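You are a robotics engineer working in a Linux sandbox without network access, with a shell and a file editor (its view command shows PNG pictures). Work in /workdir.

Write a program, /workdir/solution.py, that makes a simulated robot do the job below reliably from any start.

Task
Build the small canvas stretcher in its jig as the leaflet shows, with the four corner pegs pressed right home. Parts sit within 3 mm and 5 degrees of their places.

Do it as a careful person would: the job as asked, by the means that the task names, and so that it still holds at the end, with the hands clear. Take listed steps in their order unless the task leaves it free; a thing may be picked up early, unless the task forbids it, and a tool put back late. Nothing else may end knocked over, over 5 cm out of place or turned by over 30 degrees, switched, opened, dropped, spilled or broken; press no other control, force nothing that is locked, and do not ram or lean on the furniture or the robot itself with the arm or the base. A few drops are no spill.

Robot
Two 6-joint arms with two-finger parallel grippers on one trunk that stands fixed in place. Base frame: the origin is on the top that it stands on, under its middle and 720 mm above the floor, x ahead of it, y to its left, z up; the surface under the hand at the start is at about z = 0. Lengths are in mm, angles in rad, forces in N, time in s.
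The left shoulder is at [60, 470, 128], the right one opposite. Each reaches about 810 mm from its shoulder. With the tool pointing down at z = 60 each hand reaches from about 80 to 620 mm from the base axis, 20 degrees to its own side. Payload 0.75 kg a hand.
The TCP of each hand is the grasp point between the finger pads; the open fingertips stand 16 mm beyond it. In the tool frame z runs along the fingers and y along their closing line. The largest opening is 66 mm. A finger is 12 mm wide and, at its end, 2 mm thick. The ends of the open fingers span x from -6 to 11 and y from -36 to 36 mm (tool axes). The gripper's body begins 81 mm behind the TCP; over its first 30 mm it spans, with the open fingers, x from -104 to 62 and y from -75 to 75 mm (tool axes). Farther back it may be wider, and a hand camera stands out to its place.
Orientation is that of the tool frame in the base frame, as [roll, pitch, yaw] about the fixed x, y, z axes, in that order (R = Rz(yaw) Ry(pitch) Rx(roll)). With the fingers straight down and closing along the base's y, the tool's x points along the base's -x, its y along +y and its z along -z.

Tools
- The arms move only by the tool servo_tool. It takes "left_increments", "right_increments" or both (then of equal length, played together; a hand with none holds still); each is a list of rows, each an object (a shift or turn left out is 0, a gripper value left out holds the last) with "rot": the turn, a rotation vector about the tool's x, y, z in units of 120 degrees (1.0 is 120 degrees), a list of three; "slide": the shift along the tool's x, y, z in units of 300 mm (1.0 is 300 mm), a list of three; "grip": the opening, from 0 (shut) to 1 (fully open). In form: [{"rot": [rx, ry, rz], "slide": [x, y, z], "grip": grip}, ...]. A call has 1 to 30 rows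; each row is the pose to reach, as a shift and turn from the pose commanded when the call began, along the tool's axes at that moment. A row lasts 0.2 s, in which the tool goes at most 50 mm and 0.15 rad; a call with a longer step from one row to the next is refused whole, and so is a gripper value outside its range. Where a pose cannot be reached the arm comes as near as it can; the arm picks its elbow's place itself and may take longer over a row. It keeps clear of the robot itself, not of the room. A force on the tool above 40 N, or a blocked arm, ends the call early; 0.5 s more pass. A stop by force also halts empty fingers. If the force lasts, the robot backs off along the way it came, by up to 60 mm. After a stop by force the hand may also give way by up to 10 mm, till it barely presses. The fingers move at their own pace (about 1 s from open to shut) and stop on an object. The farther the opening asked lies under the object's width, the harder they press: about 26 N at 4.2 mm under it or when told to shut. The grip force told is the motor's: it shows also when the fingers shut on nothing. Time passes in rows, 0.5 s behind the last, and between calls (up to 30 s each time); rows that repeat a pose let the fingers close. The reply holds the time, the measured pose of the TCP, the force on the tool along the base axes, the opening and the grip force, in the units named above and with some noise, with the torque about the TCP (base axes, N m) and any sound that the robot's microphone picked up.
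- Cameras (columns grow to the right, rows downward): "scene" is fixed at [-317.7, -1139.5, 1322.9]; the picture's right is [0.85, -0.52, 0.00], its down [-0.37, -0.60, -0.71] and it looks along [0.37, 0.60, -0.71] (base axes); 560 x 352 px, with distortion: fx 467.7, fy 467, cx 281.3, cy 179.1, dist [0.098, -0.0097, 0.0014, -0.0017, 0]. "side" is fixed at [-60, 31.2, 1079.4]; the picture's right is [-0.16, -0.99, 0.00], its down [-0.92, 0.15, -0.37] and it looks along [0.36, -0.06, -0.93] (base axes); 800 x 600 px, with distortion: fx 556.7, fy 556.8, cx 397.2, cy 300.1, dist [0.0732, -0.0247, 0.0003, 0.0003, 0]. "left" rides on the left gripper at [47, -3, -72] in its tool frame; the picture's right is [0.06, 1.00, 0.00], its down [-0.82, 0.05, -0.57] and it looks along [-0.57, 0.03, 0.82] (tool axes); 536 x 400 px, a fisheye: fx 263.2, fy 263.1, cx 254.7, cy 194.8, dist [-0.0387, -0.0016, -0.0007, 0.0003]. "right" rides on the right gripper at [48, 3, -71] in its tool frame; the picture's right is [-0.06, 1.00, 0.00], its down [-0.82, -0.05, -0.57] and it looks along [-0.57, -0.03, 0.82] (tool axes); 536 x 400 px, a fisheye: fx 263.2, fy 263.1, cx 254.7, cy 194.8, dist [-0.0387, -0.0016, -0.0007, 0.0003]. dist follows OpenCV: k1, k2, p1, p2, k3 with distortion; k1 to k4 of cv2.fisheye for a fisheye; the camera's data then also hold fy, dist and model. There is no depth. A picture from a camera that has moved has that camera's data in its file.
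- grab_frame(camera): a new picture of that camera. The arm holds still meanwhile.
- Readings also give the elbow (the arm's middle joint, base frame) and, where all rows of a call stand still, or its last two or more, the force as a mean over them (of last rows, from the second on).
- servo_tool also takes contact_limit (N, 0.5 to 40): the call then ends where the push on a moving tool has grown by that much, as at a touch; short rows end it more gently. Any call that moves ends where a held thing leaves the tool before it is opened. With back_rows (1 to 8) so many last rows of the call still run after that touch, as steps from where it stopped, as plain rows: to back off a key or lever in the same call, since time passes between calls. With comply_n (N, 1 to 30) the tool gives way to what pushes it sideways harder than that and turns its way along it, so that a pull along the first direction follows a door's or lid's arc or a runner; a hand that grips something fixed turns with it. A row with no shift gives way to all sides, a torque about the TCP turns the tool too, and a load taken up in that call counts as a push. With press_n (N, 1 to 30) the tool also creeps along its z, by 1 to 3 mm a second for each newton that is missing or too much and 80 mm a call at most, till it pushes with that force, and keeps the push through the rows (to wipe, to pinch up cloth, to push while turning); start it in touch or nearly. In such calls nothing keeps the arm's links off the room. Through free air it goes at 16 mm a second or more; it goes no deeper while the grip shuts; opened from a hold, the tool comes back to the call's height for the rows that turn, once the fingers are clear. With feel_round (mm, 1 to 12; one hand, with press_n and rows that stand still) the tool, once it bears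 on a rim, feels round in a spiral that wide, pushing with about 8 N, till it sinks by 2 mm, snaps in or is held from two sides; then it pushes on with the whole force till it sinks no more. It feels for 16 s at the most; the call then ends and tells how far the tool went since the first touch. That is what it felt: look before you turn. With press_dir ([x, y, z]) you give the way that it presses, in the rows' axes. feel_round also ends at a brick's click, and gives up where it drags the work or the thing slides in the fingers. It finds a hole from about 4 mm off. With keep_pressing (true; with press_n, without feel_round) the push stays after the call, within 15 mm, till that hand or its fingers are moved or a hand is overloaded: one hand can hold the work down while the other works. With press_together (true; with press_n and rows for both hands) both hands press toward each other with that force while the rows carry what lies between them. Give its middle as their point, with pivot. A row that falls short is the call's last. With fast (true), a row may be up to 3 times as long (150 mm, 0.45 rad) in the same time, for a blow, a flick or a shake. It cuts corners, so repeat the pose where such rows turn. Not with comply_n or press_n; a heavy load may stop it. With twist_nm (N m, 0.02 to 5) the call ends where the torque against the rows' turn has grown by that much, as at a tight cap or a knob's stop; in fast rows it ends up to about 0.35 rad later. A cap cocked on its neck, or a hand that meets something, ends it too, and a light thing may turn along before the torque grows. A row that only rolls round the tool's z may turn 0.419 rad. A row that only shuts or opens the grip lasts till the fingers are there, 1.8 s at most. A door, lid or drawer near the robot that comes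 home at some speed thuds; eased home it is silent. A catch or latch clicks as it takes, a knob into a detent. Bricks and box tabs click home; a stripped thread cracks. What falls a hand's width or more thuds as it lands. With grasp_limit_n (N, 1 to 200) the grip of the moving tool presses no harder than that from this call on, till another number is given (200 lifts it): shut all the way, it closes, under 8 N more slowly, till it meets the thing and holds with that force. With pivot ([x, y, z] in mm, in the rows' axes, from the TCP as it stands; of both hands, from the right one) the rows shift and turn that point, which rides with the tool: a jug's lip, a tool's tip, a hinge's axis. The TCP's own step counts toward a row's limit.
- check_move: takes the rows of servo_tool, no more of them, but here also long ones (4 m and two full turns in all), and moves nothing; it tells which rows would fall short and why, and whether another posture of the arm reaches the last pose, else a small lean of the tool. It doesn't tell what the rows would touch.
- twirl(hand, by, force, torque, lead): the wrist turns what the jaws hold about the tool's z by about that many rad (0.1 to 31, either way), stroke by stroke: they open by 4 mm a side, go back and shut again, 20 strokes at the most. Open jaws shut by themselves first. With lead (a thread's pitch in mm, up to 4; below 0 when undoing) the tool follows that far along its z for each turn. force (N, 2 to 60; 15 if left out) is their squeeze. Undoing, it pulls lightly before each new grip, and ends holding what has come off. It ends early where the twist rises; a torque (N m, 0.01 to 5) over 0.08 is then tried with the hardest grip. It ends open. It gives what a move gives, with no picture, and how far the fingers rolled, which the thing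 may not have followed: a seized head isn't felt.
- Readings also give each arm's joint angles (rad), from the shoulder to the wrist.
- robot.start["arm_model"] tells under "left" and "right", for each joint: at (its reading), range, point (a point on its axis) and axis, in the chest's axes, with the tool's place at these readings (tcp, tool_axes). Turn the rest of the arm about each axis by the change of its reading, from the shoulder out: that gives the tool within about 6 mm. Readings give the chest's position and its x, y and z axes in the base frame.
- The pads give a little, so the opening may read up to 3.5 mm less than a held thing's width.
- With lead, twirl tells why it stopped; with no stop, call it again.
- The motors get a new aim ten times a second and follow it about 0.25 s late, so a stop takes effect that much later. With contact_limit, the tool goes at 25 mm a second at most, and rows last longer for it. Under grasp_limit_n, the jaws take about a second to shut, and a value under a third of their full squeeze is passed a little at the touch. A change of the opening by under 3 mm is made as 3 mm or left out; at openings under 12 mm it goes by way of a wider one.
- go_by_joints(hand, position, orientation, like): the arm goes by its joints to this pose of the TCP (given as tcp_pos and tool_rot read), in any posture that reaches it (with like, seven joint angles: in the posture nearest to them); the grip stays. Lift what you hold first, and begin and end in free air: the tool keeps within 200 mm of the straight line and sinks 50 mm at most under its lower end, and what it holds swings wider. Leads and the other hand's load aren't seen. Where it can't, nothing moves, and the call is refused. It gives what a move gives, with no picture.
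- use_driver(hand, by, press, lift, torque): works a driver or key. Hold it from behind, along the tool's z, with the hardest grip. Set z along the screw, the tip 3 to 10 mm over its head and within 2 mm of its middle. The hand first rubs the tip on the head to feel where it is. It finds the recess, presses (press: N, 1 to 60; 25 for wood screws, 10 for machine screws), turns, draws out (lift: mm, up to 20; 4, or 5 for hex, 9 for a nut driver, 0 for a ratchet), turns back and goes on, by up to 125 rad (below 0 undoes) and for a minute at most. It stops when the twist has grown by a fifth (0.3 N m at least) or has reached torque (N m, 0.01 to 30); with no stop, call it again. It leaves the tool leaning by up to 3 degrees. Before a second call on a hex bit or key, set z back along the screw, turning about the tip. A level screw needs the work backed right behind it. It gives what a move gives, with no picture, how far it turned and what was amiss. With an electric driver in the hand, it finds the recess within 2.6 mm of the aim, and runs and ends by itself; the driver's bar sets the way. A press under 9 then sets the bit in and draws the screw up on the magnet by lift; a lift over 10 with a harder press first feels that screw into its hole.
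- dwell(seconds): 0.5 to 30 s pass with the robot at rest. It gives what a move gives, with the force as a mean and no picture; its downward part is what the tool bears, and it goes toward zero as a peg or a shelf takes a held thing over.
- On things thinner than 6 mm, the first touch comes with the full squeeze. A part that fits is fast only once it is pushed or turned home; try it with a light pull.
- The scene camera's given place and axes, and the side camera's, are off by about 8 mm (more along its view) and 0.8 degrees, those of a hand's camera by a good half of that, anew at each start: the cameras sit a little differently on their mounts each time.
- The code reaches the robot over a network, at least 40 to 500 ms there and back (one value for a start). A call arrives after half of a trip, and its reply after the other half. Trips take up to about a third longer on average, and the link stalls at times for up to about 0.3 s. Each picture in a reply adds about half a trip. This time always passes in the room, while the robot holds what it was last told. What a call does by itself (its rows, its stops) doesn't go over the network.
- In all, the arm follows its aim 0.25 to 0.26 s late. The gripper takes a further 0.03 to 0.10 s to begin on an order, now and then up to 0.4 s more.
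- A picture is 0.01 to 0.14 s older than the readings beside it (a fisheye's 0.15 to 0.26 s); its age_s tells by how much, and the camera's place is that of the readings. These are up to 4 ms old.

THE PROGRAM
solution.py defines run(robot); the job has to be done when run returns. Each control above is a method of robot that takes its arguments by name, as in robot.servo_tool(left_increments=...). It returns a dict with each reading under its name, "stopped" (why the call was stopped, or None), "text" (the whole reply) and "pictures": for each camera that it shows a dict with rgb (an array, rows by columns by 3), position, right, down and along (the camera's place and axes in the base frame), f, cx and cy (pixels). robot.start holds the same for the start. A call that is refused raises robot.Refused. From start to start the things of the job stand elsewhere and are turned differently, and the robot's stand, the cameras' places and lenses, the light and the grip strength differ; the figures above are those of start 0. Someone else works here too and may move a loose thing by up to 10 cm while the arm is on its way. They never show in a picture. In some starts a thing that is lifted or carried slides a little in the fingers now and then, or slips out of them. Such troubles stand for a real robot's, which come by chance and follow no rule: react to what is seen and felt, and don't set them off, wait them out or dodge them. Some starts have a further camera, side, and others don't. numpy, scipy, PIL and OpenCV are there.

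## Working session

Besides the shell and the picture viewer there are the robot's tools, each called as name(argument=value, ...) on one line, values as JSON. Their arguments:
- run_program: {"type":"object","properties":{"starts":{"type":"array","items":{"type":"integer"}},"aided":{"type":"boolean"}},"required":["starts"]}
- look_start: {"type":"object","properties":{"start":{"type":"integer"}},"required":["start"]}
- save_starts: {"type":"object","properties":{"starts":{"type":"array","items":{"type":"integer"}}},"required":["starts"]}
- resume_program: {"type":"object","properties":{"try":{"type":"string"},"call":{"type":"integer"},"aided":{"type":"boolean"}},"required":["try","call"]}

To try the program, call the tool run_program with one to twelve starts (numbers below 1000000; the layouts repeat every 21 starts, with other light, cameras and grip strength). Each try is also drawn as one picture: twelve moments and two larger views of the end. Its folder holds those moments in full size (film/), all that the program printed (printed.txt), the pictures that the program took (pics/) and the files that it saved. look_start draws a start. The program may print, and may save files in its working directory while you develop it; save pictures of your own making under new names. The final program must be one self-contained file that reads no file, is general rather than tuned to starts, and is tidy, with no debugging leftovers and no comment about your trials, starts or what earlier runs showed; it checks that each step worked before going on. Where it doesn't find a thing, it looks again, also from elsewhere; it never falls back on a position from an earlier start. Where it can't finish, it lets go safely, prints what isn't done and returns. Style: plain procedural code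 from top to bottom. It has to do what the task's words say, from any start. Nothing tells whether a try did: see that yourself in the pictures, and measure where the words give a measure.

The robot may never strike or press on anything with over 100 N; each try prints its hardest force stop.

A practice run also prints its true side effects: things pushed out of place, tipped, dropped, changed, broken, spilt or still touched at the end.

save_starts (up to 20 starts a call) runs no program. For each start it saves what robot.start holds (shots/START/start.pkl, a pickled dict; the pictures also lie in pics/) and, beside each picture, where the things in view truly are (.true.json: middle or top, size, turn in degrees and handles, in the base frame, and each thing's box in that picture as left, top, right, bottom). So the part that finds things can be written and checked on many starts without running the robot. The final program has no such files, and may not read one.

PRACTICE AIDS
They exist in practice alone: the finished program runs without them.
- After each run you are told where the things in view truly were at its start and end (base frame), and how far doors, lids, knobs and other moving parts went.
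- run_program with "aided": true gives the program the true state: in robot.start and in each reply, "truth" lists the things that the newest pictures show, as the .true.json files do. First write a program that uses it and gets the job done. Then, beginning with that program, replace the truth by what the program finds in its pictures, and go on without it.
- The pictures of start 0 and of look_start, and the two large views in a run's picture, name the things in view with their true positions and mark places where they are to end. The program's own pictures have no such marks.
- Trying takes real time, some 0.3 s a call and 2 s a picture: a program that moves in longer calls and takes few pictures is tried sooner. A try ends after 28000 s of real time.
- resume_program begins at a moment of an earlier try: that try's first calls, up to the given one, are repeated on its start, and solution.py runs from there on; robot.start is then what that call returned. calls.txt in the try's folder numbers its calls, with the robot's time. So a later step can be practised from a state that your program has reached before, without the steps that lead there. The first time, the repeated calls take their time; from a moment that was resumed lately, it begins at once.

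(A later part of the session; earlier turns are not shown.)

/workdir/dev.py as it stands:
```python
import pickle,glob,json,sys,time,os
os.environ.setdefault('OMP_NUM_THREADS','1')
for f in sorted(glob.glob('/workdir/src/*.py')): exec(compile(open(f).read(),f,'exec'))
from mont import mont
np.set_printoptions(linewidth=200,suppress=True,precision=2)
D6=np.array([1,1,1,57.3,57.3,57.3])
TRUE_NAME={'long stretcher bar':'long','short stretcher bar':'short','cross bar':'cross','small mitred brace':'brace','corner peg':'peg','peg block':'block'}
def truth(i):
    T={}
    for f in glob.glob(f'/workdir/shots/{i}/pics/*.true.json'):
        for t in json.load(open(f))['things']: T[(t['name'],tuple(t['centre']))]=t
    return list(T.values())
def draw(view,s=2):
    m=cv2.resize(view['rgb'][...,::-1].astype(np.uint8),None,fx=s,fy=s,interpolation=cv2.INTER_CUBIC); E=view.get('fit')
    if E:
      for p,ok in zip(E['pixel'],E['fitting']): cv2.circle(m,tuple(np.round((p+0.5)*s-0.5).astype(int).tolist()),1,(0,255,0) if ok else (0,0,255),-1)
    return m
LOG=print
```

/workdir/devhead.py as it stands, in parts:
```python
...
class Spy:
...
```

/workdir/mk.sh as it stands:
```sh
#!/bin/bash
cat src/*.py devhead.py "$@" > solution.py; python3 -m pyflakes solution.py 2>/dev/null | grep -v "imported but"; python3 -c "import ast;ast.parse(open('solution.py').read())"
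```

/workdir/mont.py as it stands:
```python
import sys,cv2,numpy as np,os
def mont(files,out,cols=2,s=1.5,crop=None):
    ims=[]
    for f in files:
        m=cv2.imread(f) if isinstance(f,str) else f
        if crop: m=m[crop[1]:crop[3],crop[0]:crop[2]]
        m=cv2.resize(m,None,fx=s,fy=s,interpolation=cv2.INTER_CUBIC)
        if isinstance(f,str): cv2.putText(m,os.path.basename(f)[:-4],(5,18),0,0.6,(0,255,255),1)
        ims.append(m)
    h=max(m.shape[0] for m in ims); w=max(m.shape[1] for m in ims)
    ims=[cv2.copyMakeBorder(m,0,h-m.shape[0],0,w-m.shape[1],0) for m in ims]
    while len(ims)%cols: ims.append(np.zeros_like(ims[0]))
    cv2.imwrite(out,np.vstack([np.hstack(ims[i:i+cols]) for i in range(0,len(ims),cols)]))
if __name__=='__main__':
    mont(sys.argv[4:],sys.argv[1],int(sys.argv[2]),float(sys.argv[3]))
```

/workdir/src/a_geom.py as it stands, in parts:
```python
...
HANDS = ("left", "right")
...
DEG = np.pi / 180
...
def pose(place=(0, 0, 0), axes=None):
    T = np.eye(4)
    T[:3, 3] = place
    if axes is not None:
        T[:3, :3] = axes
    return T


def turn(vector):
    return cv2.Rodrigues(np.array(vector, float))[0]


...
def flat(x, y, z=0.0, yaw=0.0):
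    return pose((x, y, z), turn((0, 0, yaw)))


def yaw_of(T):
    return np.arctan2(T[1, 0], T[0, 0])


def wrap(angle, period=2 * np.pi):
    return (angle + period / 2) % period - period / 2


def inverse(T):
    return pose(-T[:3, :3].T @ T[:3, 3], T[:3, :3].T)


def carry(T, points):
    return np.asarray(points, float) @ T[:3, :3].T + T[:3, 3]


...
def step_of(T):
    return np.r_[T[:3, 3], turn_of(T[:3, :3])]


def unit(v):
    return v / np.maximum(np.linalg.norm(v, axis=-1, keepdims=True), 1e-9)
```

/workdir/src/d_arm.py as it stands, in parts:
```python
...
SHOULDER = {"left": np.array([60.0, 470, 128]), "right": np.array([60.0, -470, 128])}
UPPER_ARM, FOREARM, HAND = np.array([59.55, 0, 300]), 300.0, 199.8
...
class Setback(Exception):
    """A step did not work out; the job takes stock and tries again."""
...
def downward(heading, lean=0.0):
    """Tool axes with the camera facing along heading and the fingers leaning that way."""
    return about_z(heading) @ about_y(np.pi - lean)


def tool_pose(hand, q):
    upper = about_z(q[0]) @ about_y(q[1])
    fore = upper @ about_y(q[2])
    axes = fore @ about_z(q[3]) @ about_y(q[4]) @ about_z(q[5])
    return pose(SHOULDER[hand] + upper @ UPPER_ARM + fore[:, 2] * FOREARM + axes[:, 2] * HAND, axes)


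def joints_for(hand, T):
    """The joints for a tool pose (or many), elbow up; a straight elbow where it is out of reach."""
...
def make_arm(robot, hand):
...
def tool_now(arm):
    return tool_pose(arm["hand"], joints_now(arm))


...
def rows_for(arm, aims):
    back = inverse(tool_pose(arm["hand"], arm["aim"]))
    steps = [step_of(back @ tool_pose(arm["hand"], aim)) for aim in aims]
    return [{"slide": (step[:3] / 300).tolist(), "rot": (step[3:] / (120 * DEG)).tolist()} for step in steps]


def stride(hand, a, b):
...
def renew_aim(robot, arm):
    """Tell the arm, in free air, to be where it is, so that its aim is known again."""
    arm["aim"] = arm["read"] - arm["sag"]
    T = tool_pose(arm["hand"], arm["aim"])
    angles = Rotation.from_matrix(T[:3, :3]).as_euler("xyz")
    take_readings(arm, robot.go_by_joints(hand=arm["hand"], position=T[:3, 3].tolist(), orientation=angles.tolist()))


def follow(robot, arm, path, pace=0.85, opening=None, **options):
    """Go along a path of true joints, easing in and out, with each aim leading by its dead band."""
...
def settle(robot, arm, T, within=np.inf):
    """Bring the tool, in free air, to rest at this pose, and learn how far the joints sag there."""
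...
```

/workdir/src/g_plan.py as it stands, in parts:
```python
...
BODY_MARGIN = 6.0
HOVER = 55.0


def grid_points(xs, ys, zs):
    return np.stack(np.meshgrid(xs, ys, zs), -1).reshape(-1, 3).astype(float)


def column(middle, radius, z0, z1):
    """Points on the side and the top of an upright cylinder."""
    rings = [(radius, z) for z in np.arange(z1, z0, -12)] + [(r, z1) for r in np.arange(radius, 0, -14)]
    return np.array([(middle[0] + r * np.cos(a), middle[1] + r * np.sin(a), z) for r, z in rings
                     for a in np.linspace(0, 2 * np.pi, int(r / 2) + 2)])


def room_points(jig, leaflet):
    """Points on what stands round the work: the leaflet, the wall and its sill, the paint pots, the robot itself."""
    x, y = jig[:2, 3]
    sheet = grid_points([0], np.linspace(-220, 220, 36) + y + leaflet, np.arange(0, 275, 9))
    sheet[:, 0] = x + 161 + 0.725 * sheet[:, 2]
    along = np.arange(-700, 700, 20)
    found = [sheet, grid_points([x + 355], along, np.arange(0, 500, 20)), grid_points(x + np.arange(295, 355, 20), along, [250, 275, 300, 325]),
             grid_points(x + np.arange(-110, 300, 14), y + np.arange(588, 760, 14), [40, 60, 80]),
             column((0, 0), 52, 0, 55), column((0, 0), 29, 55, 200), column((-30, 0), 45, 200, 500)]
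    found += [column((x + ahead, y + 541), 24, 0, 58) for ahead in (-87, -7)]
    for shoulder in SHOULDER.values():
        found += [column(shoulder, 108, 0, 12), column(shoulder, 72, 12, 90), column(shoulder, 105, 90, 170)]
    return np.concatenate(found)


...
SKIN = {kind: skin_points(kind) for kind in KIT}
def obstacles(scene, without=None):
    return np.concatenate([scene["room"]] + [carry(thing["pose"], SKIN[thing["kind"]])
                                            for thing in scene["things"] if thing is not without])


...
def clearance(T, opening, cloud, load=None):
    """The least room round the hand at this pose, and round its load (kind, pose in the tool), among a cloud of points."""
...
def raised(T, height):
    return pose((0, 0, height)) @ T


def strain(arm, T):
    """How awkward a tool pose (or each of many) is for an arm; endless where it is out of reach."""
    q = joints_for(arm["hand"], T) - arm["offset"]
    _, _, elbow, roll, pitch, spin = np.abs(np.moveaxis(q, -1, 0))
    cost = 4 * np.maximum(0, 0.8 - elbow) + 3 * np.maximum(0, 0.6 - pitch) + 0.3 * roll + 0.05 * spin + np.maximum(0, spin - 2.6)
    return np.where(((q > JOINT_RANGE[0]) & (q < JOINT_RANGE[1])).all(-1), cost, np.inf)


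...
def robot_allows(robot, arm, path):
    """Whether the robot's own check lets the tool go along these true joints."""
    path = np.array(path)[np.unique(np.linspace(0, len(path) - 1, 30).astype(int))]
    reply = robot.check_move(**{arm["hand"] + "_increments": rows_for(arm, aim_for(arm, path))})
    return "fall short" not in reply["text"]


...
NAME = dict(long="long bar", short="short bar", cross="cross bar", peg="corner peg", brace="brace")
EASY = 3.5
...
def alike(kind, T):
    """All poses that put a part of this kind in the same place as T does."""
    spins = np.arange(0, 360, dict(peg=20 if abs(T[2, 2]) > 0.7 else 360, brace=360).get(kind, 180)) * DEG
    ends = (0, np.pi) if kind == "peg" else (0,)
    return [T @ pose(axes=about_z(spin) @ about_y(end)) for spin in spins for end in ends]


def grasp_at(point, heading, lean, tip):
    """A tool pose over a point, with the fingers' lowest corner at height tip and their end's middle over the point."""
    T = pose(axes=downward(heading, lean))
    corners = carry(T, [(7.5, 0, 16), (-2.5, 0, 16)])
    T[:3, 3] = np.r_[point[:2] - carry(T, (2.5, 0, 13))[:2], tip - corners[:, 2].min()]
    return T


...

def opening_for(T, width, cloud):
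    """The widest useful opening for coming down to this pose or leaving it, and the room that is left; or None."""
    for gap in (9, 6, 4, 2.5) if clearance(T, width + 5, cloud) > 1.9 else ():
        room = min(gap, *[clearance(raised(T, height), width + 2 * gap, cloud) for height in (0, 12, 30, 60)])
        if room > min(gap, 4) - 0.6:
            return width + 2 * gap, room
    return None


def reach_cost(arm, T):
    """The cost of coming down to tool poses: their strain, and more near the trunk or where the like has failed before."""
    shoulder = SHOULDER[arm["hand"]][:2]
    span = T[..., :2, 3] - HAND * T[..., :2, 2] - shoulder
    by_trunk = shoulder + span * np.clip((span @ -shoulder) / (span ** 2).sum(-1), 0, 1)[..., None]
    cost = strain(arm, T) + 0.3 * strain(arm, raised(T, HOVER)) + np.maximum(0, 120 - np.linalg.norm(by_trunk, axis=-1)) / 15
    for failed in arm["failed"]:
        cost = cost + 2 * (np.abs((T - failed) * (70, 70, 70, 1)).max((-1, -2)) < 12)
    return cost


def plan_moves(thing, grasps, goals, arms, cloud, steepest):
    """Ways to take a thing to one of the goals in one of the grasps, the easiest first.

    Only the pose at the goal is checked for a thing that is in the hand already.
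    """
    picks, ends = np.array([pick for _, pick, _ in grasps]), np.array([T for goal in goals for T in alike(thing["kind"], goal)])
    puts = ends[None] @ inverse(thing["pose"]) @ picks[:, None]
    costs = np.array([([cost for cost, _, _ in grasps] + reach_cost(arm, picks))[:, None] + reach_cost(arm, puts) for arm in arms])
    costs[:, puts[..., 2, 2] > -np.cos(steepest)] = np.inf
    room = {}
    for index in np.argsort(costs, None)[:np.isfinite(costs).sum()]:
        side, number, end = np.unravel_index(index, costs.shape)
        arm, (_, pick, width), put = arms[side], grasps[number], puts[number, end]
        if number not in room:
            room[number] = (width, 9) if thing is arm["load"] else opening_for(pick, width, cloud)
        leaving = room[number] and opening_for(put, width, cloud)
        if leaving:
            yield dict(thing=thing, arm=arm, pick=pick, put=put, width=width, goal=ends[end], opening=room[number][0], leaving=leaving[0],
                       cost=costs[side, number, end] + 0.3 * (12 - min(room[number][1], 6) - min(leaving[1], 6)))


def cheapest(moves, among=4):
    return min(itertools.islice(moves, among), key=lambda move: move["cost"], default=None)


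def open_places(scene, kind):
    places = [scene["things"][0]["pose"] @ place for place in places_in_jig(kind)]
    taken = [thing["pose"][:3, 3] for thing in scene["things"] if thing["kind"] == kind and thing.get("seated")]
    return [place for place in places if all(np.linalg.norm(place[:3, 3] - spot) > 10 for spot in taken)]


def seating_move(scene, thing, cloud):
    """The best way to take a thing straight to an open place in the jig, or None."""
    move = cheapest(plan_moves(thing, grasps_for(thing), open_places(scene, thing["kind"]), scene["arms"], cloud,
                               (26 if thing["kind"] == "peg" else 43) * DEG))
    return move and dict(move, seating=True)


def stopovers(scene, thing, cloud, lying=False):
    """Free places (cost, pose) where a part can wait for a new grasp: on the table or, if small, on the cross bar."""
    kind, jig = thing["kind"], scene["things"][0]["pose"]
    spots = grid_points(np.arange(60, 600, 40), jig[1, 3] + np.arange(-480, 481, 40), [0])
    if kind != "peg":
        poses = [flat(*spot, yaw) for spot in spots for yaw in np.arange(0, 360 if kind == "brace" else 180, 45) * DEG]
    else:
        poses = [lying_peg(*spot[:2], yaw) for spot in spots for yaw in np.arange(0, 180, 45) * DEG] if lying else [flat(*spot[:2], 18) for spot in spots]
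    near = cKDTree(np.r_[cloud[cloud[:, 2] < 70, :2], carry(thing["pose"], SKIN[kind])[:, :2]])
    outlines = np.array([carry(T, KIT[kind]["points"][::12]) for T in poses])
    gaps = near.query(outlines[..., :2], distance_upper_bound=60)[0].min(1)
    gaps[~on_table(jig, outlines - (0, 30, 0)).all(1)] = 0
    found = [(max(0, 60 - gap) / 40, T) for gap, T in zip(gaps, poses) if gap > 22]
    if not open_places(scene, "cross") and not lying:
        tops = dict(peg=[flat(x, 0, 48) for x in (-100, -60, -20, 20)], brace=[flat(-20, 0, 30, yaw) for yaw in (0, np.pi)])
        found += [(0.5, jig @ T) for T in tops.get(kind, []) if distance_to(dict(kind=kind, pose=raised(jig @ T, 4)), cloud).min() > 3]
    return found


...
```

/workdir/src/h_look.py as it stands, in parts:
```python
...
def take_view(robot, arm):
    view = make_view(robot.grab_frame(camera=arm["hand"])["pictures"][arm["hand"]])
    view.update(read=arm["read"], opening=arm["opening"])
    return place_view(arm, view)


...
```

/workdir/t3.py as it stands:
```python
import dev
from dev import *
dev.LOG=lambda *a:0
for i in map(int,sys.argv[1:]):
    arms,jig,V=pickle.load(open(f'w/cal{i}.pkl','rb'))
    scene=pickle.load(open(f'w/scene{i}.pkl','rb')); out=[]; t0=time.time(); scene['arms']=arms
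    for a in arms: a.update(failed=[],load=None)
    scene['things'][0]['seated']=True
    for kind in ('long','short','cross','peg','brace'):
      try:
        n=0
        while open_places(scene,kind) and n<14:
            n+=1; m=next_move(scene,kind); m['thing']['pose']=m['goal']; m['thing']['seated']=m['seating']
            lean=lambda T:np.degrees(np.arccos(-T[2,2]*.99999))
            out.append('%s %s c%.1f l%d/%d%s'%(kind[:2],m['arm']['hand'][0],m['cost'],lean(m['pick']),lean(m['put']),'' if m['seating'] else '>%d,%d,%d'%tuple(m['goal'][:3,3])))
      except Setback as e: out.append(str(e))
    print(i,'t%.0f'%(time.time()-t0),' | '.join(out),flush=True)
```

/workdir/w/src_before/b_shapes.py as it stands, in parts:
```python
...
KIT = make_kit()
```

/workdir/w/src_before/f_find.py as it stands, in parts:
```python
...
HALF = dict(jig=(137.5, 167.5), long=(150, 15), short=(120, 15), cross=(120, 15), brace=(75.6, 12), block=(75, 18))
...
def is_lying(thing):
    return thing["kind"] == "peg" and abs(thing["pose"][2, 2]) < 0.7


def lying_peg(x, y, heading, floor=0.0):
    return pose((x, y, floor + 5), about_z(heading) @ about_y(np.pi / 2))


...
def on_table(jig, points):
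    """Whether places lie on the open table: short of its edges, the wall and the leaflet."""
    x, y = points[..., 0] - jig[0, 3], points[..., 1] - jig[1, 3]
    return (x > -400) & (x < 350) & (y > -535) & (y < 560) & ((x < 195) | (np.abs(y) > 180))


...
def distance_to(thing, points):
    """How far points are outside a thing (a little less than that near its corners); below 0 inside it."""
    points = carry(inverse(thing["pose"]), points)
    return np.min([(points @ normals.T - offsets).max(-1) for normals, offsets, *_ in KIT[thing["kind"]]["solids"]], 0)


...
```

run_program(starts=[4])

```text
start 4: the program ran to its end; ended at 71 s after 903 calls; force stops 0; side effects: none; picture: runs/011_start4/film.png
truly, at the start (base frame, mm): long stretcher bar middle [371.0, 215.0, 17.0], turned 1.0 degrees; short stretcher bar middle [383.0, 348.0, 17.0], turned 5.0 degrees; long stretcher bar middle [352.0, 281.0, 17.0], turned -2.0 degrees; short stretcher bar middle [328.0, -212.0, 17.0], turned 0.0 degrees; cross bar middle [367.0, 443.0, 9.0], turned 169.0 degrees; small mitred brace middle [123.0, -247.0, 6.0], turned -132.0 degrees; small mitred brace middle [211.0, -351.0, 6.0], turned 91.0 degrees; small mitred brace middle [287.0, -337.0, 6.0], turned -68.0 degrees; small mitred brace middle [368.0, -334.0, 6.0], turned 90.0 degrees; corner peg middle [397.0, -180.0, 5.0], turned -116.0 degrees; corner peg middle [427.0, -314.0, 24.0], turned -6.0 degrees; corner peg middle [423.0, -354.0, 24.0], turned -6.0 degrees; corner peg middle [354.0, -456.0, 5.0], turned -139.0 degrees; green paint pot middle [323.0, 541.0, 28.0], turned -90.0 degrees; oil bottle middle [403.0, 613.0, 37.0], turned -90.0 degrees; peg block middle [425.0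, -334.0, 9.0], turned -96.0 degrees
truly, at the end (base frame, mm): long stretcher bar middle [371.0, 215.0, 17.0], turned 1.0 degrees; short stretcher bar middle [383.0, 348.0, 17.0], turned 5.0 degrees; long stretcher bar middle [352.0, 281.0, 17.0], turned -2.0 degrees; short stretcher bar middle [328.0, -212.0, 17.0], turned 0.0 degrees; cross bar middle [367.0, 443.0, 9.0], turned 169.0 degrees; small mitred brace middle [123.0, -247.0, 6.0], turned -132.0 degrees; small mitred brace middle [211.0, -351.0, 6.0], turned 91.0 degrees; small mitred brace middle [287.0, -337.0, 6.0], turned -68.0 degrees; small mitred brace middle [368.0, -334.0, 6.0], turned 90.0 degrees; corner peg middle [397.0, -180.0, 5.0], turned -116.0 degrees; corner peg middle [427.0, -314.0, 24.0], turned -6.0 degrees; corner peg middle [423.0, -354.0, 24.0], turned -6.0 degrees; corner peg middle [354.0, -456.0, 5.0], turned -139.0 degrees; peg block middle [425.0, -334.0, 9.0], turned -96.0 degrees; green paint pot middle [323.0, 541.0, 28.0], turned -90.0 degrees; oil bottle middle [403.0, 613.0, 37.0], turned -90.0 degrees
```

```bash
cd /workdir && cat > t5.py <<'E'
import dev,re,collections
from dev import *
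D=pickle.load(open('runs/011_start4/probe.pkl','rb'))
c=collections.Counter(re.sub(r'[-\d.]+','#',t)[:230] for T,t in D)
for k,v in c.most_common(8): print(v,k)
print([t for T,t in D if 'fall short' in t][0])
cloud=room_points(flat(328,0),40)
R=[]
for n,(T,t) in enumerate(D):
    R.append((n<600,'fall short' in t,min(clearance(T,36,cloud[cloud[:,2]>13]),clearance(raised(T,55),36,cloud[cloud[:,2]>13])),*joints_for('right',T)))
R=np.array(R)
for near in (1,0):
    print('base' if near else 'trunk')
    for lo,hi in ((-99,-40),(-40,-25),(-25,-15),(-15,-5),(-5,2),(2,10),(10,20),(20,35),(35,50),(50,199)):
        m=(R[:,0]==near)&(R[:,2]>lo)&(R[:,2]<=hi); print(lo,hi,m.sum(),int(R[m,1].sum()))
E
python3 t5.py
```

```text
495 every row is in reach
167 right hand would fall short: row # (row #: the arm would meet the robot's body; short by # mm and # rad; no clear posture reaches the last pose from here; it does with the tool turned by [#, #, #] rad about the base axes)
99 right hand would fall short: row #, # (row #: the arm would meet the robot's body; short by # mm and # rad; no clear posture reaches the last pose from here)
43 right hand would fall short: row #, # (row #: the arm would meet the robot's body; short by # mm and # rad; no clear posture reaches the last pose from here; it does with the tool turned by [#, #, #] rad about the base axes)
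42 right hand would fall short: row #, # (row #: joint # at its end (# is at the shoulder); short by # mm and # rad; another posture of the arm reaches the last pose)
13 right hand would fall short: row #, # (row #: joint # at its end (# is at the shoulder); short by # mm and # rad; no clear posture reaches the last pose from here; it does with the tool turned by [#, #, #] rad about the base axes)
10 right hand would fall short: row # (row #: the arm would meet the robot's body; short by # mm and # rad; no clear posture reaches the last pose from here)
7 right hand would fall short: row #, #, # (row #: joint # at its end (# is at the shoulder); short by # mm and # rad; no clear posture reaches the last pose from here; it does with the tool turned by [#, #, #] rad about the base ax
right hand would fall short: row 7 (row 7: the arm would meet the robot's body; short by 41.0 mm and 0.0 rad; no clear posture reaches the last pose from here; it does with the tool turned by [-0.262, -0.07, 0.0] rad about the base axes)
base
-99 -40 71 70
-40 -25 184 162
-25 -15 83 34
-15 -5 67 7
-5 2 37 7
2 10 29 1
10 20 52 3
20 35 55 1
35 50 14 0
50 199 8 0
trunk
-99 -40 30 28
-40 -25 47 42
-25 -15 29 20
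-15 -5 23 7
-5 2 18 5
2 10 28 3
10 20 36 6
20 35 42 2
35 50 29 3
50 199 18 4
```

```bash
cd /workdir && cat > t5.py <<'E'
import dev,re,collections
from dev import *
D=pickle.load(open('runs/011_start4/probe.pkl','rb'))
J=collections.defaultdict(list)
for T,t in D:
    m=re.search(r'joint (\d) at its end',t)
    if m: J[m.group(1)].append((joints_for('right',T).round(2),joints_for('right',raised(T,55)).round(2)))
for k,v in J.items():
    print(k,len(v)); 
    for x in v[:5]: print('  ',*x)
ok=np.array([joints_for('right',raised(T,h)) for T,t in D if 'fall' not in t for h in (0,55)]); print(ok.min(0),ok.max(0))
# base: per pose, radial gap of the hand's points
E=[(T,'body' in t,n<600) for n,(T,t) in enumerate(D) if 'its end' not in t]
pickle.dump(E,open('w/probe.pkl','wb'))
rows=collections.defaultdict(list)
for T,bad,near in E:
    if near and T[2,2]<-0.999:
        d=T[:2,3]-SHOULDER['right'][:2]; a=wrap(np.arctan2(-T[1,0],-T[0,0])-np.arctan2(d[1],d[0]))/DEG
        rows[int(abs(a)//20)].append((round(np.linalg.norm(d)),bad))
for k in sorted(rows): print(k*20,' '.join('%d%s'%(r,'x' if b else '') for r,b in sorted(rows[k])))
E
python3 t5.py
```

```text
6 73
   [ 1.63 -0.26  2.64  0.12  0.91 -2.67] [ 1.63 -0.42  2.54  0.1   1.17 -2.64]
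   [ 2.14 -0.34  2.78 -0.56  0.82 -1.59] [ 2.14 -0.55  2.67 -0.46  1.1  -1.77]
   [ 1.42 -0.39  2.75 -0.06  0.61 -2.88] [ 1.42 -0.57  2.64 -0.05  0.9  -2.9 ]
   [ 1.69 -0.35  2.74 -0.39  0.64 -2.69] [ 1.69 -0.53  2.63 -0.29  0.92 -2.83]
   [ 1.3  -0.14  2.58  0.13  1.04 -2.89] [ 1.3  -0.31  2.49  0.12  1.3  -2.85]
[-0.43 -0.68  0.2  -1.09  0.12 -2.9 ] [1.95 1.15 2.91 1.   1.97 2.92]
0 127x 136x 155 161 164 171 185 189 193 201 202 204 208 209 212 222
20 123x 142x 144x 160x 175 178 218 222
40 129x 145x 153x 160x 163x 171 180 194 200 220 225
60 172 182 186 192 215 229
80 157x 163 170 179 190 203 216 218 221 229
100 128x 134x 135x 142x 147x 182 186 206 213 229
120 124x 137x 150x 166 174 178 210
140 141x 164 175 204 211 216 222
160 179 210 223
```

```bash
cd /workdir && cat > t5.py <<'E'
import dev
from dev import *
E=pickle.load(open('w/probe.pkl','rb'))
for near in (True,False):
    S=[(T,b) for T,b,n in E if n==near and joints_for('right',T)[2]<2.95]; bad=np.array([b for T,b in S]); print(near,len(S),bad.sum())
    for back in (0,30,60,80,100,130,160,200):
      for ox in (0,-20):
        c=SHOULDER['right'][:2] if near else np.zeros(2)
        d=np.array([min(np.linalg.norm(carry(raised(T,h),(ox,0,-back))[:2]-c) for h in (0,55)) for T,b in S])
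        err=[(int(((d<t)!=bad).sum()),t) for t in range(40,220)]
        print('  back',back,ox,min(err),'max bad',np.sort(d[bad])[-4:].round(),'min ok',np.sort(d[~bad])[:3].round())
S=[(T,b) for T,b,n in E if not n]
sh=SHOULDER['right'][:2]
def bt(T):
    span=T[:2,3]-HAND*T[:2,2]-sh; return np.linalg.norm(sh+span*np.clip(span@-sh/(span@span),0,1))
d=np.array([bt(T) for T,b in S]); e=np.array([np.linalg.norm(carry(T,(0,0,-100))[:2]) for T,b in S]); bad=np.array([b for T,b in S])
for lo in range(0,160,15):
    m=(d>lo)&(d<=lo+15)&(e>115); print(lo,m.sum(),bad[m].sum())
E
python3 t5.py
```

```text
True 526 211
  back 0 0 (91, 157) max bad [211. 212. 215. 223.] min ok [137. 139. 141.]
  back 0 -20 (109, 163) max bad [218. 221. 223. 228.] min ok [122. 125. 126.]
  back 30 0 (66, 162) max bad [197. 200. 203. 208.] min ok [149. 150. 151.]
  back 30 -20 (89, 177) max bad [203. 207. 208. 213.] min ok [133. 134. 137.]
  back 60 0 (51, 164) max bad [186. 189. 193. 195.] min ok [155. 155. 155.]
  back 60 -20 (73, 173) max bad [193. 193. 193. 198.] min ok [142. 146. 146.]
  back 80 0 (43, 166) max bad [182. 183. 184. 189.] min ok [153. 154. 155.]
  back 80 -20 (66, 171) max bad [185. 187. 188. 188.] min ok [146. 148. 149.]
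  back 100 0 (43, 171) max bad [179. 184. 184. 186.] min ok [152. 153. 155.]
  back 100 -20 (54, 175) max bad [188. 189. 189. 191.] min ok [146. 146. 148.]
  back 130 0 (51, 166) max bad [186. 189. 189. 192.] min ok [148. 150. 153.]
  back 130 -20 (60, 172) max bad [196. 198. 204. 206.] min ok [141. 144. 145.]
  back 160 0 (67, 170) max bad [199. 199. 201. 204.] min ok [133. 147. 148.]
  back 160 -20 (66, 162) max bad [205. 207. 219. 221.] min ok [137. 139. 140.]
  back 200 0 (84, 160) max bad [211. 218. 221. 224.] min ok [113. 131. 136.]
  back 200 -20 (83, 163) max bad [220. 220. 239. 241.] min ok [130. 130. 133.]
False 261 78
  back 0 0 (33, 85) max bad [149. 156. 157. 170.] min ok [78. 84. 86.]
  back 0 -20 (33, 96) max bad [134. 138. 139. 187.] min ok [71. 73. 86.]
  back 30 0 (23, 95) max bad [134. 145. 146. 157.] min ok [86. 88. 89.]
  back 30 -20 (23, 103) max bad [123. 128. 128. 173.] min ok [73. 83. 90.]
  back 60 0 (18, 103) max bad [121. 134. 136. 143.] min ok [85. 86. 89.]
  back 60 -20 (19, 104) max bad [116. 118. 119. 159.] min ok [75. 91. 93.]
  back 80 0 (15, 102) max bad [115. 126. 130. 134.] min ok [77. 80. 84.]
  back 80 -20 (20, 98) max bad [111. 116. 130. 150.] min ok [77. 92. 92.]
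  back 100 0 (15, 98) max bad [119. 123. 124. 126.] min ok [70. 72. 85.]
  back 100 -20 (20, 104) max bad [114. 126. 140. 141.] min ok [79. 83. 87.]
  back 130 0 (19, 99) max bad [113. 116. 127. 140.] min ok [59. 61. 77.]
  back 130 -20 (25, 103) max bad [122. 128. 142. 156.] min ok [71. 74. 83.]
  back 160 0 (25, 95) max bad [121. 124. 143. 155.] min ok [51. 51. 67.]
  back 160 -20 (29, 82) max bad [130. 133. 157. 172.] min ok [61. 62. 76.]
  back 200 0 (29, 84) max bad [137. 142. 164. 177.] min ok [43. 47. 56.]
  back 200 -20 (33, 81) max bad [143. 153. 179. 193.] min ok [50. 50. 68.]
0 0 0
15 1 1
30 3 0
45 1 0
60 4 0
75 7 2
90 7 0
105 14 0
120 15 0
135 19 1
150 24 0
```

```bash
cd /workdir && python3 - <<'E'
p='src/g_plan.py'; s=open(p).read()
s=s.replace('''[column(shoulder, 108, 0, 12), column(shoulder, 72, 12, 90), column(shoulder, 105, 90, 170)]''','''[column(shoulder, 108, 0, 12), column(shoulder, 68, 12, 170)]''')
a=s.index('def grasp_at'); b=s.index('def opening_for')
s=s[:a]+'''def grasp_at(point, width, tip, heading, lean, roll=0):
    """(cost, tool pose, width) for fingers that straddle a point, their lowest corner at height tip; angles in degrees."""
    T = pose(axes=downward(heading * DEG, lean * DEG) @ turn((roll * DEG, 0, 0)))
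    corners = carry(T, [(x, side * (width / 2 + 6), 16) for x in (7.5, -2.5) for side in (-1, 1)])
    T[:3, 3] = np.r_[point[:2] - carry(T, PAD)[:2], tip - corners[:, 2].min()]
    return abs(lean) / 30 + abs(roll) / 5, T, width


def grasps_for(thing):
    """Ways to take a thing where it is: (cost, tool pose, its width between the fingers)."""
    kind, T = thing["kind"], thing["pose"]
    if is_lying(thing):
        along, tip = np.arctan2(T[1, 2], T[0, 2]) / DEG, T[2, 3] - 4.5
        found = [(abs(shift) / 20 - abs(lean) / 40, grasp_at(carry(T, (0, 0, shift)), 10, tip, along + flip, lean, roll))
                 for shift in (0, -6, 6, -12, 12) for flip in (0, 180) for lean in (0, 15, -15, 30, -30, -36, 45) for roll in (0, -14, 14)]
        found += [(0.5, grasp_at(T[:3, 3], 36, tip, along + flip, lean)) for flip in (90, 270) for lean in range(-30, 46, 15)]
    elif kind == "peg":
        found = [(0, grasp_at(T[:3, 3], 10, T[2, 3] + 5, heading, lean)) for heading in range(0, 360, 20) for lean in (0, 12, -12, 25, -25)]
    else:
        shifts = dict(long=(-26, 26, -42, 42), short=(0, -20, 20), cross=(0, -20, 20, -40, 40), brace=(0, -14, 14, -26, 26))[kind]
        found = [(abs(shift) / 30, grasp_at(carry(T, (shift, 0, 0)), 2 * HALF[kind][1], T[2, 3] + (1 if roll else 3), yaw_of(T) / DEG + flip, lean, roll))
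                 for shift in shifts for flip in (0, 180) for lean in (0, 10, -10, 20, -20, 30, -30, 42, -42) for roll in (0, -10, 10)]
    return [(extra + cost, tool, width) for extra, (cost, tool, width) in found]


def grip_after(thing, tool, width):
    """A thing's pose in the tool once the fingers have shut on it, squared it and centred it."""
    grip = inverse(tool) @ thing["pose"]
    across = grip[:3, 1]
    if thing["kind"] == "peg":
        across = grip[:3, 2] if width > 20 else unit((0, 1, 0) - grip[1, 2] * grip[:3, 2])
    grip = pose(PAD, turn(np.cross(across, (0, np.sign(across[1]), 0)))) @ pose(-PAD) @ grip
    return pose((0, -grip[1, 3], 0)) @ grip


'''+s[b:]
s=s.replace('HOVER = 55.0\n','HOVER = 55.0\nPAD = np.array([2.5, 0, 12])\n')
a=s.index('def reach_cost'); b=s.index('def cheapest')
s=s[:a]+'''def reach_cost(arm, T):
    """The cost of coming down to tool poses: their strain, and more near the robot or where the like has failed before."""
    palm = T[..., :2, 3] - 90 * T[..., :2, 2]
    tight = np.maximum(188 - np.linalg.norm(palm - SHOULDER[arm["hand"]][:2], axis=-1), 125 - np.linalg.norm(palm, axis=-1))
    cost = strain(arm, T) + 0.3 * strain(arm, raised(T, HOVER)) + np.where(tight < 35, np.maximum(tight, 0) / 10, np.inf)
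    for failed, penalty in arm["failed"]:
        cost = cost + np.where(np.abs((T - failed) * (70, 70, 70, 1)).max((-1, -2)) < 10, penalty, 0)
    return cost


def planner_for(thing, arms, cloud):
    """A function that gives the best move of a thing to one of some goals, with the tool no steeper than told; or None."""
    holder = [arm for arm in arms if arm["load"] is thing]
    if holder:
        arms, grasps = holder, [(0, thing["pose"] @ inverse(holder[0]["grip"]), holder[0]["width"])]
        pick_costs, room = np.zeros((1, 1)), {0: (holder[0]["width"], 9)}
    else:
        grasps, room = grasps_for(thing), {}
        pick_costs = np.array([reach_cost(arm, np.array([tool for _, tool, _ in grasps])) for arm in arms]) + [cost for cost, _, _ in grasps]
    hands = np.array([inverse(grip_after(thing, tool, width)) for _, tool, width in grasps])
    usable = np.isfinite(pick_costs)

    def best(goals, steepest):
        ends, moves = np.array([T for goal in goals for T in alike(thing["kind"], goal)]), []
        side, number, end = np.nonzero(usable[..., None] & (hands[:, :3, 2] @ ends[:, 2, :3].T < -np.cos(steepest)))
        puts, costs = ends[end] @ hands[number], pick_costs[side, number]
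        for k, arm in enumerate(arms):
            costs[side == k] += reach_cost(arm, puts[side == k])
        tried = 0
        for k in np.argsort(costs)[:np.isfinite(costs).sum()]:
            _, pick, width = grasps[number[k]]
            if number[k] not in room:
                room[number[k]] = opening_for(pick, width, cloud)
                usable[:, number[k]] &= bool(room[number[k]])
            if room[number[k]]:
                (opening, gap), leaving, tried = room[number[k]], opening_for(puts[k], width, cloud), tried + 1
                if leaving:
                    moves.append(dict(thing=thing, arm=arms[side[k]], pick=pick, put=puts[k], goal=ends[end[k]], width=width, opening=opening,
                                      leaving=leaving[0], cost=costs[k] + 0.3 * (12 - min(gap, 6) - min(leaving[1], 6))))
                if len(moves) == 3 or tried == 60:
                    break
        return cheapest(moves)

    return best


'''+s[b:]
a=s.index('def cheapest'); b=s.index('def open_places')
s=s[:a]+'''def cheapest(moves):
    return min((move for move in moves if move), key=lambda move: move["cost"], default=None)


'''+s[b:]
a=s.index('def seating_move'); b=s.index('def stopovers')
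s=s[:a]+s[b:]
a=s.index('def stopovers')
s=s[:a]+'''def stopovers(scene, thing, cloud, lying):
    """Free places (cost, pose) where a part can wait for a new grasp, on the table or the cross bar; the best first."""
    kind, jig = thing["kind"], scene["things"][0]["pose"]
    spots = grid_points(np.arange(60, 600, 40), jig[1, 3] + np.arange(-480, 481, 40), [0])
    if kind != "peg":
        poses = [flat(*spot, yaw) for spot in spots for yaw in np.arange(0, 360 if kind == "brace" else 180, 45) * DEG]
    elif lying:
        poses = [lying_peg(x, y, np.arctan2(y - 470 * np.sign(y), x - 60)) for x, y, _ in spots]
    else:
        poses = [flat(x, y, 18) for x, y, _ in spots]
    near = cKDTree(np.r_[cloud[cloud[:, 2] < 70, :2], carry(thing["pose"], SKIN[kind])[:, :2]])
    outlines = np.array([carry(T, KIT[kind]["points"][::12]) for T in poses])
    gaps = near.query(outlines[..., :2], distance_upper_bound=70)[0].min(1)
    gaps[~on_table(jig, outlines - (0, 30, 0)).all(1)] = 0
    found = [(max(0, 70 - gap) / 40, T) for gap, T in zip(gaps, poses) if gap > 22]
    if not open_places(scene, "cross") and not lying:
        tops = dict(peg=[flat(x, 0, 48) for x in (-100, -60, -20, 20)], brace=[flat(-20, 0, 30, yaw) for yaw in (0, np.pi)])
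        found += [(0.3, jig @ T) for T in tops.get(kind, []) if distance_to(dict(kind=kind, pose=raised(jig @ T, 4)), cloud).min() > 3]
    aims = np.array([thing["pose"][:2, 3]] if lying else [place[:2, 3] for place in open_places(scene, kind)])
    return sorted(((cost + np.linalg.norm(aims - T[:2, 3], axis=1).min() / 400, T) for cost, T in found), key=lambda item: item[0])


def best_move(scene, thing, cloud, stops):
    """The first move of the best way to seat a thing with so many stopovers at most, and the cost of all of it; or None."""
    plan = planner_for(thing, scene["arms"], cloud)
    direct = plan(open_places(scene, thing["kind"]), (26 if thing["kind"] == "peg" else 43) * DEG)
    moves = [dict(direct, seating=True)] if direct else []
    if stops and not (direct and direct["cost"] < EASY):
        for cost, T in stopovers(scene, thing, cloud, stops > 1 and thing["kind"] == "peg")[:60]:
            move = plan([T], 63 * DEG)
            onward = move and best_move(scene, dict(kind=thing["kind"], pose=T), cloud, stops - 1)
            if onward:
                moves.append(dict(move, seating=False, cost=move["cost"] + cost + 1 + onward["cost"]))
            if len(moves) >= (1 if stops > 1 else 6):
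                break
    return cheapest(moves)


def next_move(scene, kind):
    """The next move for this kind of part: into the jig if that can be done well, else to where it can be taken anew."""
    loose = [(thing, obstacles(scene, thing)) for thing in scene["things"] if thing["kind"] == kind and not thing.get("seated")]
    if not loose:
        raise Setback(f"a {NAME[kind]} was not found")
    for stops in (0, 1, 2):
        move = cheapest(best_move(scene, thing, cloud, stops) for thing, cloud in loose)
        if move and (stops or move["cost"] < EASY):
            return move
    raise Setback(f"no way was found to take a {NAME[kind]}")
'''
open(p,'w').write(s)
p='src/d_arm.py'; s=open(p).read()
s=s.replace('''    steps = [step_of(back @ tool_pose(arm["hand"], aim)) for aim in aims]
''','''    steps = [step_of(back @ tool_pose(arm["hand"], aim)) for aim in aims]
    for before, step in zip(steps, steps[1:]):
        step[3:] = min(step[3:], step[3:] - 2 * np.pi * unit(step[3:]), key=lambda spin: np.linalg.norm(spin - before[3:]))
''')
open(p,'w').write(s)
E
(python3 t3.py 0 1 3 4 6 7 > w/a.txt &  python3 t3.py 9 11 13 14 16 19 > w/b.txt; wait); cat w/a.txt w/b.txt | sed 's/[a-z][a-z] [lr] c[012].. l[012]*0*.[012]*[09] | //g'
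```

```text
0 t29 pe r c2.9 l30/59>100,-129,18 | pe r c3.9 l30/60>229,-49,48 | pe r c4.4 l30/60>180,230,18 | pe r c7.0 l38/54>220,190,18 | br r c7.3 l10/0>309,-49,30 | br l c2.7 l10/10
1 t32 pe r c3.3 l30/60>100,-157,18 | pe r c3.3 l30/59>100,-157,18 | pe r c4.8 l36/54>180,242,18 | pe r c4.5 l30/59>100,-77,18 | br r c7.8 l31/30>60,162,0 | no way was found to take a brace
3 t14 sh l c3.5 l0/0>140,0,0 | pe r c3.0 l30/60>100,-79,18 | pe r c4.5 l30/59>180,240,18 | pe r c3.9 l36/53>180,240,18 | no way was found to take a brace
4 t6 pe r c2.9 l36/54>140,241,18 | pe r c8.5 l32/60>234,0,48 | no way was found to take a brace
6 t6 pe r c4.8 l36/54>100,276,18 | no way was found to take a corner peg | no way was found to take a brace
7 t15 pe r c3.0 l36/54>140,-239,18 | pe r c7.6 l30/30>420,-479,5 | pe r c2.5 l36/54>140,-239,18 | pe r c8.3 l32/60>228,0,48 | no way was found to take a corner peg | no way was found to take a brace
9 t25 pe r c3.1 l36/54>460,-240,18 | pe r c2.9 l36/54>179,0,48 | pe r c4.5 l45/45>140,239,18 | br r c2.5 l30/30 | br r c5.8 l20/19>259,0,30 | br l c2.2 l0/0
11 t19 pe r c2.5 l36/54>100,-159,18 | pe r c3.8 l30/59>60,280,18 | pe r c5.7 l45/45>60,200,18 | br r c5.6 l10/10>300,0,30 | br l c2.2 l0/0
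13 t26 lo r c3.6 l20/19 | pe r c3.4 l30/60>100,-118,18 | pe r c3.8 l30/59>100,-118,18 | pe r c4.8 l30/60>229,0,48 | pe r c5.7 l32/60>180,241,18 | no way was found to take a brace
14 t18 pe r c2.8 l36/54>140,243,18 | pe r c3.7 l36/53>140,243,18 | pe r c3.8 l30/60>100,-116,18 | pe r c4.3 l30/59>100,-116,18 | no way was found to take a brace
16 t15 pe r c2.7 l30/60>100,-157,18 | pe r c4.9 l30/59>226,1,48 | pe r c5.7 l32/60>180,242,18 | a corner peg was not found | no way was found to take a brace
19 t26 lo l c2.9 l30/30 | cr l c5.1 l42/41 | pe r c2.7 l36/54>100,-176,18 | pe r c3.4 l45/45>220,183,18 | pe r c4.4 l30/60>580,-296,18 | pe r c1.4 l12/12 | pe r c4.8 l30/60>300,223,18 | pe l c0.9 l12/12 | br r c7.8 l42/42>260,223,0 | br l c1.6 l10/10
```

```bash
cd /workdir && python3 - <<'E'
p='src/g_plan.py'; s=open(p).read()
a=s.index('        for cost, T in stopovers(scene, thing, cloud, stops'); b=s.index('    return cheapest(moves)\n\n\ndef next_move')
s=s[:a]+'''        staged = ((cost, plan([T], 63 * DEG)) for cost, T in stopovers(scene, thing, cloud, stops > 1 and thing["kind"] == "peg"))
        for cost, move in itertools.islice((pair for pair in staged if pair[1]), 25):
            onward = best_move(scene, dict(kind=thing["kind"], pose=move["goal"]), cloud, stops - 1)
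            if onward:
                moves.append(dict(move, seating=False, cost=move["cost"] + cost + 1 + onward["cost"]))
            if len(moves) >= (1 if stops > 1 else 8):
                break
'''+s[b:]
open(p,'w').write(s)
E
cat > t6.py <<'E'
import dev
from dev import *
for i,kind in ((6,'peg'),(7,'peg'),(1,'brace')):
    arms,jig,V=pickle.load(open(f'w/cal{i}.pkl','rb')); scene=pickle.load(open(f'w/scene{i}.pkl','rb')); arm=arms[1]; arm['failed']=[]
    print(i,'jig',jig[:2,3],'leaflet edge',scene['room'][:1116,1].min(),[ (t['name'],t['centre']) for t in truth(i) if kind in t['name']])
    for t in scene['things']:
        if t['kind']==kind and (t['pose'][0,3]>560 or t['pose'][0,3]<200):
            cloud=obstacles(scene,t); R=[]
            for c,T,w in grasps_for(t):
                rc=reach_cost(arm,T)
                if rc<np.inf: R.append(([round(float(clearance(raised(T,h),w+5,cloud))) for h in (0,12,30,60)],round(float(rc),1),w,T[:3,2].round(2)))
            print(' ',t['pose'][:3,3],len(R)); 
            for r in sorted(R,key=lambda r:-min(r[0]))[:3]: print('    ',*r)
E
python3 t6.py; python3 mont.py w/m.png 2 1.0 shots/6/pics/*side.png shots/7/pics/*scene.png shots/6/pics/*right.png shots/7/pics/*right.png
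```

```text
6 jig [332.27  -3.31] leaflet edge -223.3071957304684 [('corner peg', [520.0, -309.0, 5.0]), ('corner peg', [425.0, -314.0, 24.0]), ('corner peg', [429.0, -354.0, 24.0]), ('corner peg', [583.0, -271.0, 5.0]), ('peg block', [427.0, -334.0, 9.0])]
  [ 584.43 -279.42    5.  ] 143
     [-1, 3, 4, -1] 0.3 10 [ 0.14  0.32 -0.94]
     [0, 3, -1, -2] 0.3 10 [ 0.14  0.32 -0.94]
     [0, 4, -1, -2] 0.3 10 [ 0.14  0.32 -0.94]
7 jig [328.74   0.23] leaflet edge -239.77342176436375 [('corner peg', [471.0, -280.0, 5.0]), ('corner peg', [587.0, -271.0, 5.0]), ('corner peg', [404.0, -342.0, 5.0]), ('corner peg', [531.0, -420.0, 5.0])]
  [ 592.63 -269.64    5.  ] 114
     [-2, 3, 5, 9] 0.6 10 [ 0.51  0.19 -0.84]
     [-5, 1, 5, 5] 0.6 10 [ 0.51  0.19 -0.84]
     [-6, 0, 5, 9] 0.9 10 [ 0.51  0.19 -0.84]
1 jig [329.8    2.49] leaflet edge -213.50767007758682 [('small mitred brace', [48.0, -313.0, 6.0]), ('small mitred brace', [184.0, -353.0, 6.0]), ('small mitred brace', [293.0, -367.0, 6.0]), ('small mitred brace', [621.0, -319.0, 6.0])]
  [ 626.31 -312.14   -0.01] 129
     [9, 10, 11, 6] 0.3 24 [ 0.42  0.31 -0.85]
     [12, 20, 14, 6] 0.7 24 [ 0.51  0.45 -0.73]
     [15, 10, 11, 5] 0.3 24 [ 0.42  0.31 -0.85]
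  [  53.77 -311.99   -0.01] 168
     [2, 3, 2, 5] 0.3 24 [-0.66 -0.18 -0.73]
     [-1, -1, -1, 3] 0.3 24 [-0.66 -0.18 -0.73]
     [-1, -1, 0, 4] 0.3 24 [ 0.49 -0.17 -0.85]
  [ 189.59 -353.59   -0.01] 137
     [26, 26, 26, 26] 0.1 24 [-0.22 -0.1  -0.97]
     [25, 29, 31, 29] 0.0 24 [-0.28 -0.25 -0.93]
     [25, 33, 39, 41] 0.0 24 [-0.28 -0.25 -0.93]
```

View /workdir/w/m.png

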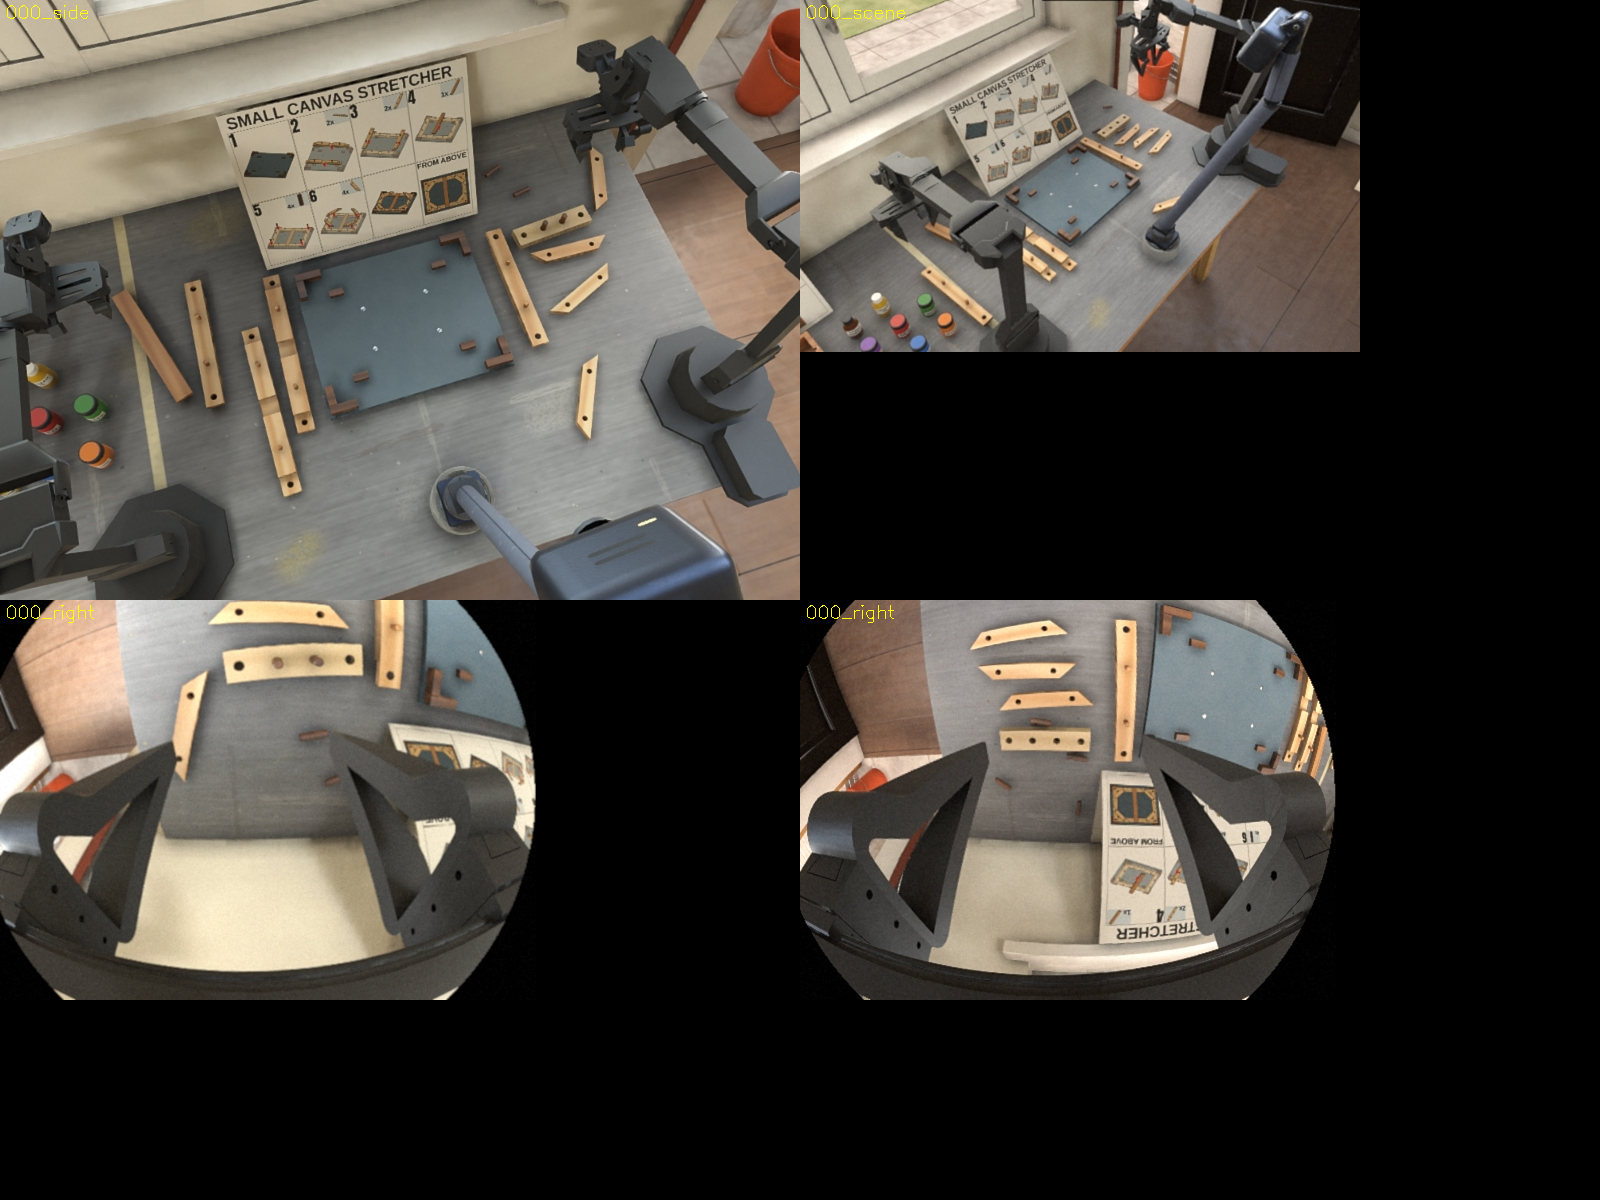

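```bash
cd /workdir && cat > x4.py <<'E'
def run(robot):
    robot=Spy(robot); L,R=[make_arm(robot,h) for h in HANDS]; out=[]
    for a in (L,R): renew_aim(robot,a)
    follow(robot,L,[joints_for('left',pose((300,170,260),downward(-90*DEG,52*DEG)))],0.8,66)
    for heading,op in ((90,66),(90,20),(0,20),(-90,20),(-90,66)):
        T=pose((330,-90,190),downward(heading*DEG)); follow(robot,R,[joints_for('right',T)],0.8,op); settle(robot,R,T)
        v=take_view(robot,L); out.append((v['rgb'],v['lens'],v['camera'],tool_now(R),op))
    pickle.dump(out,open('probe.pkl','wb'))
E
./mk.sh x4.py
```

```text
(no output)
```

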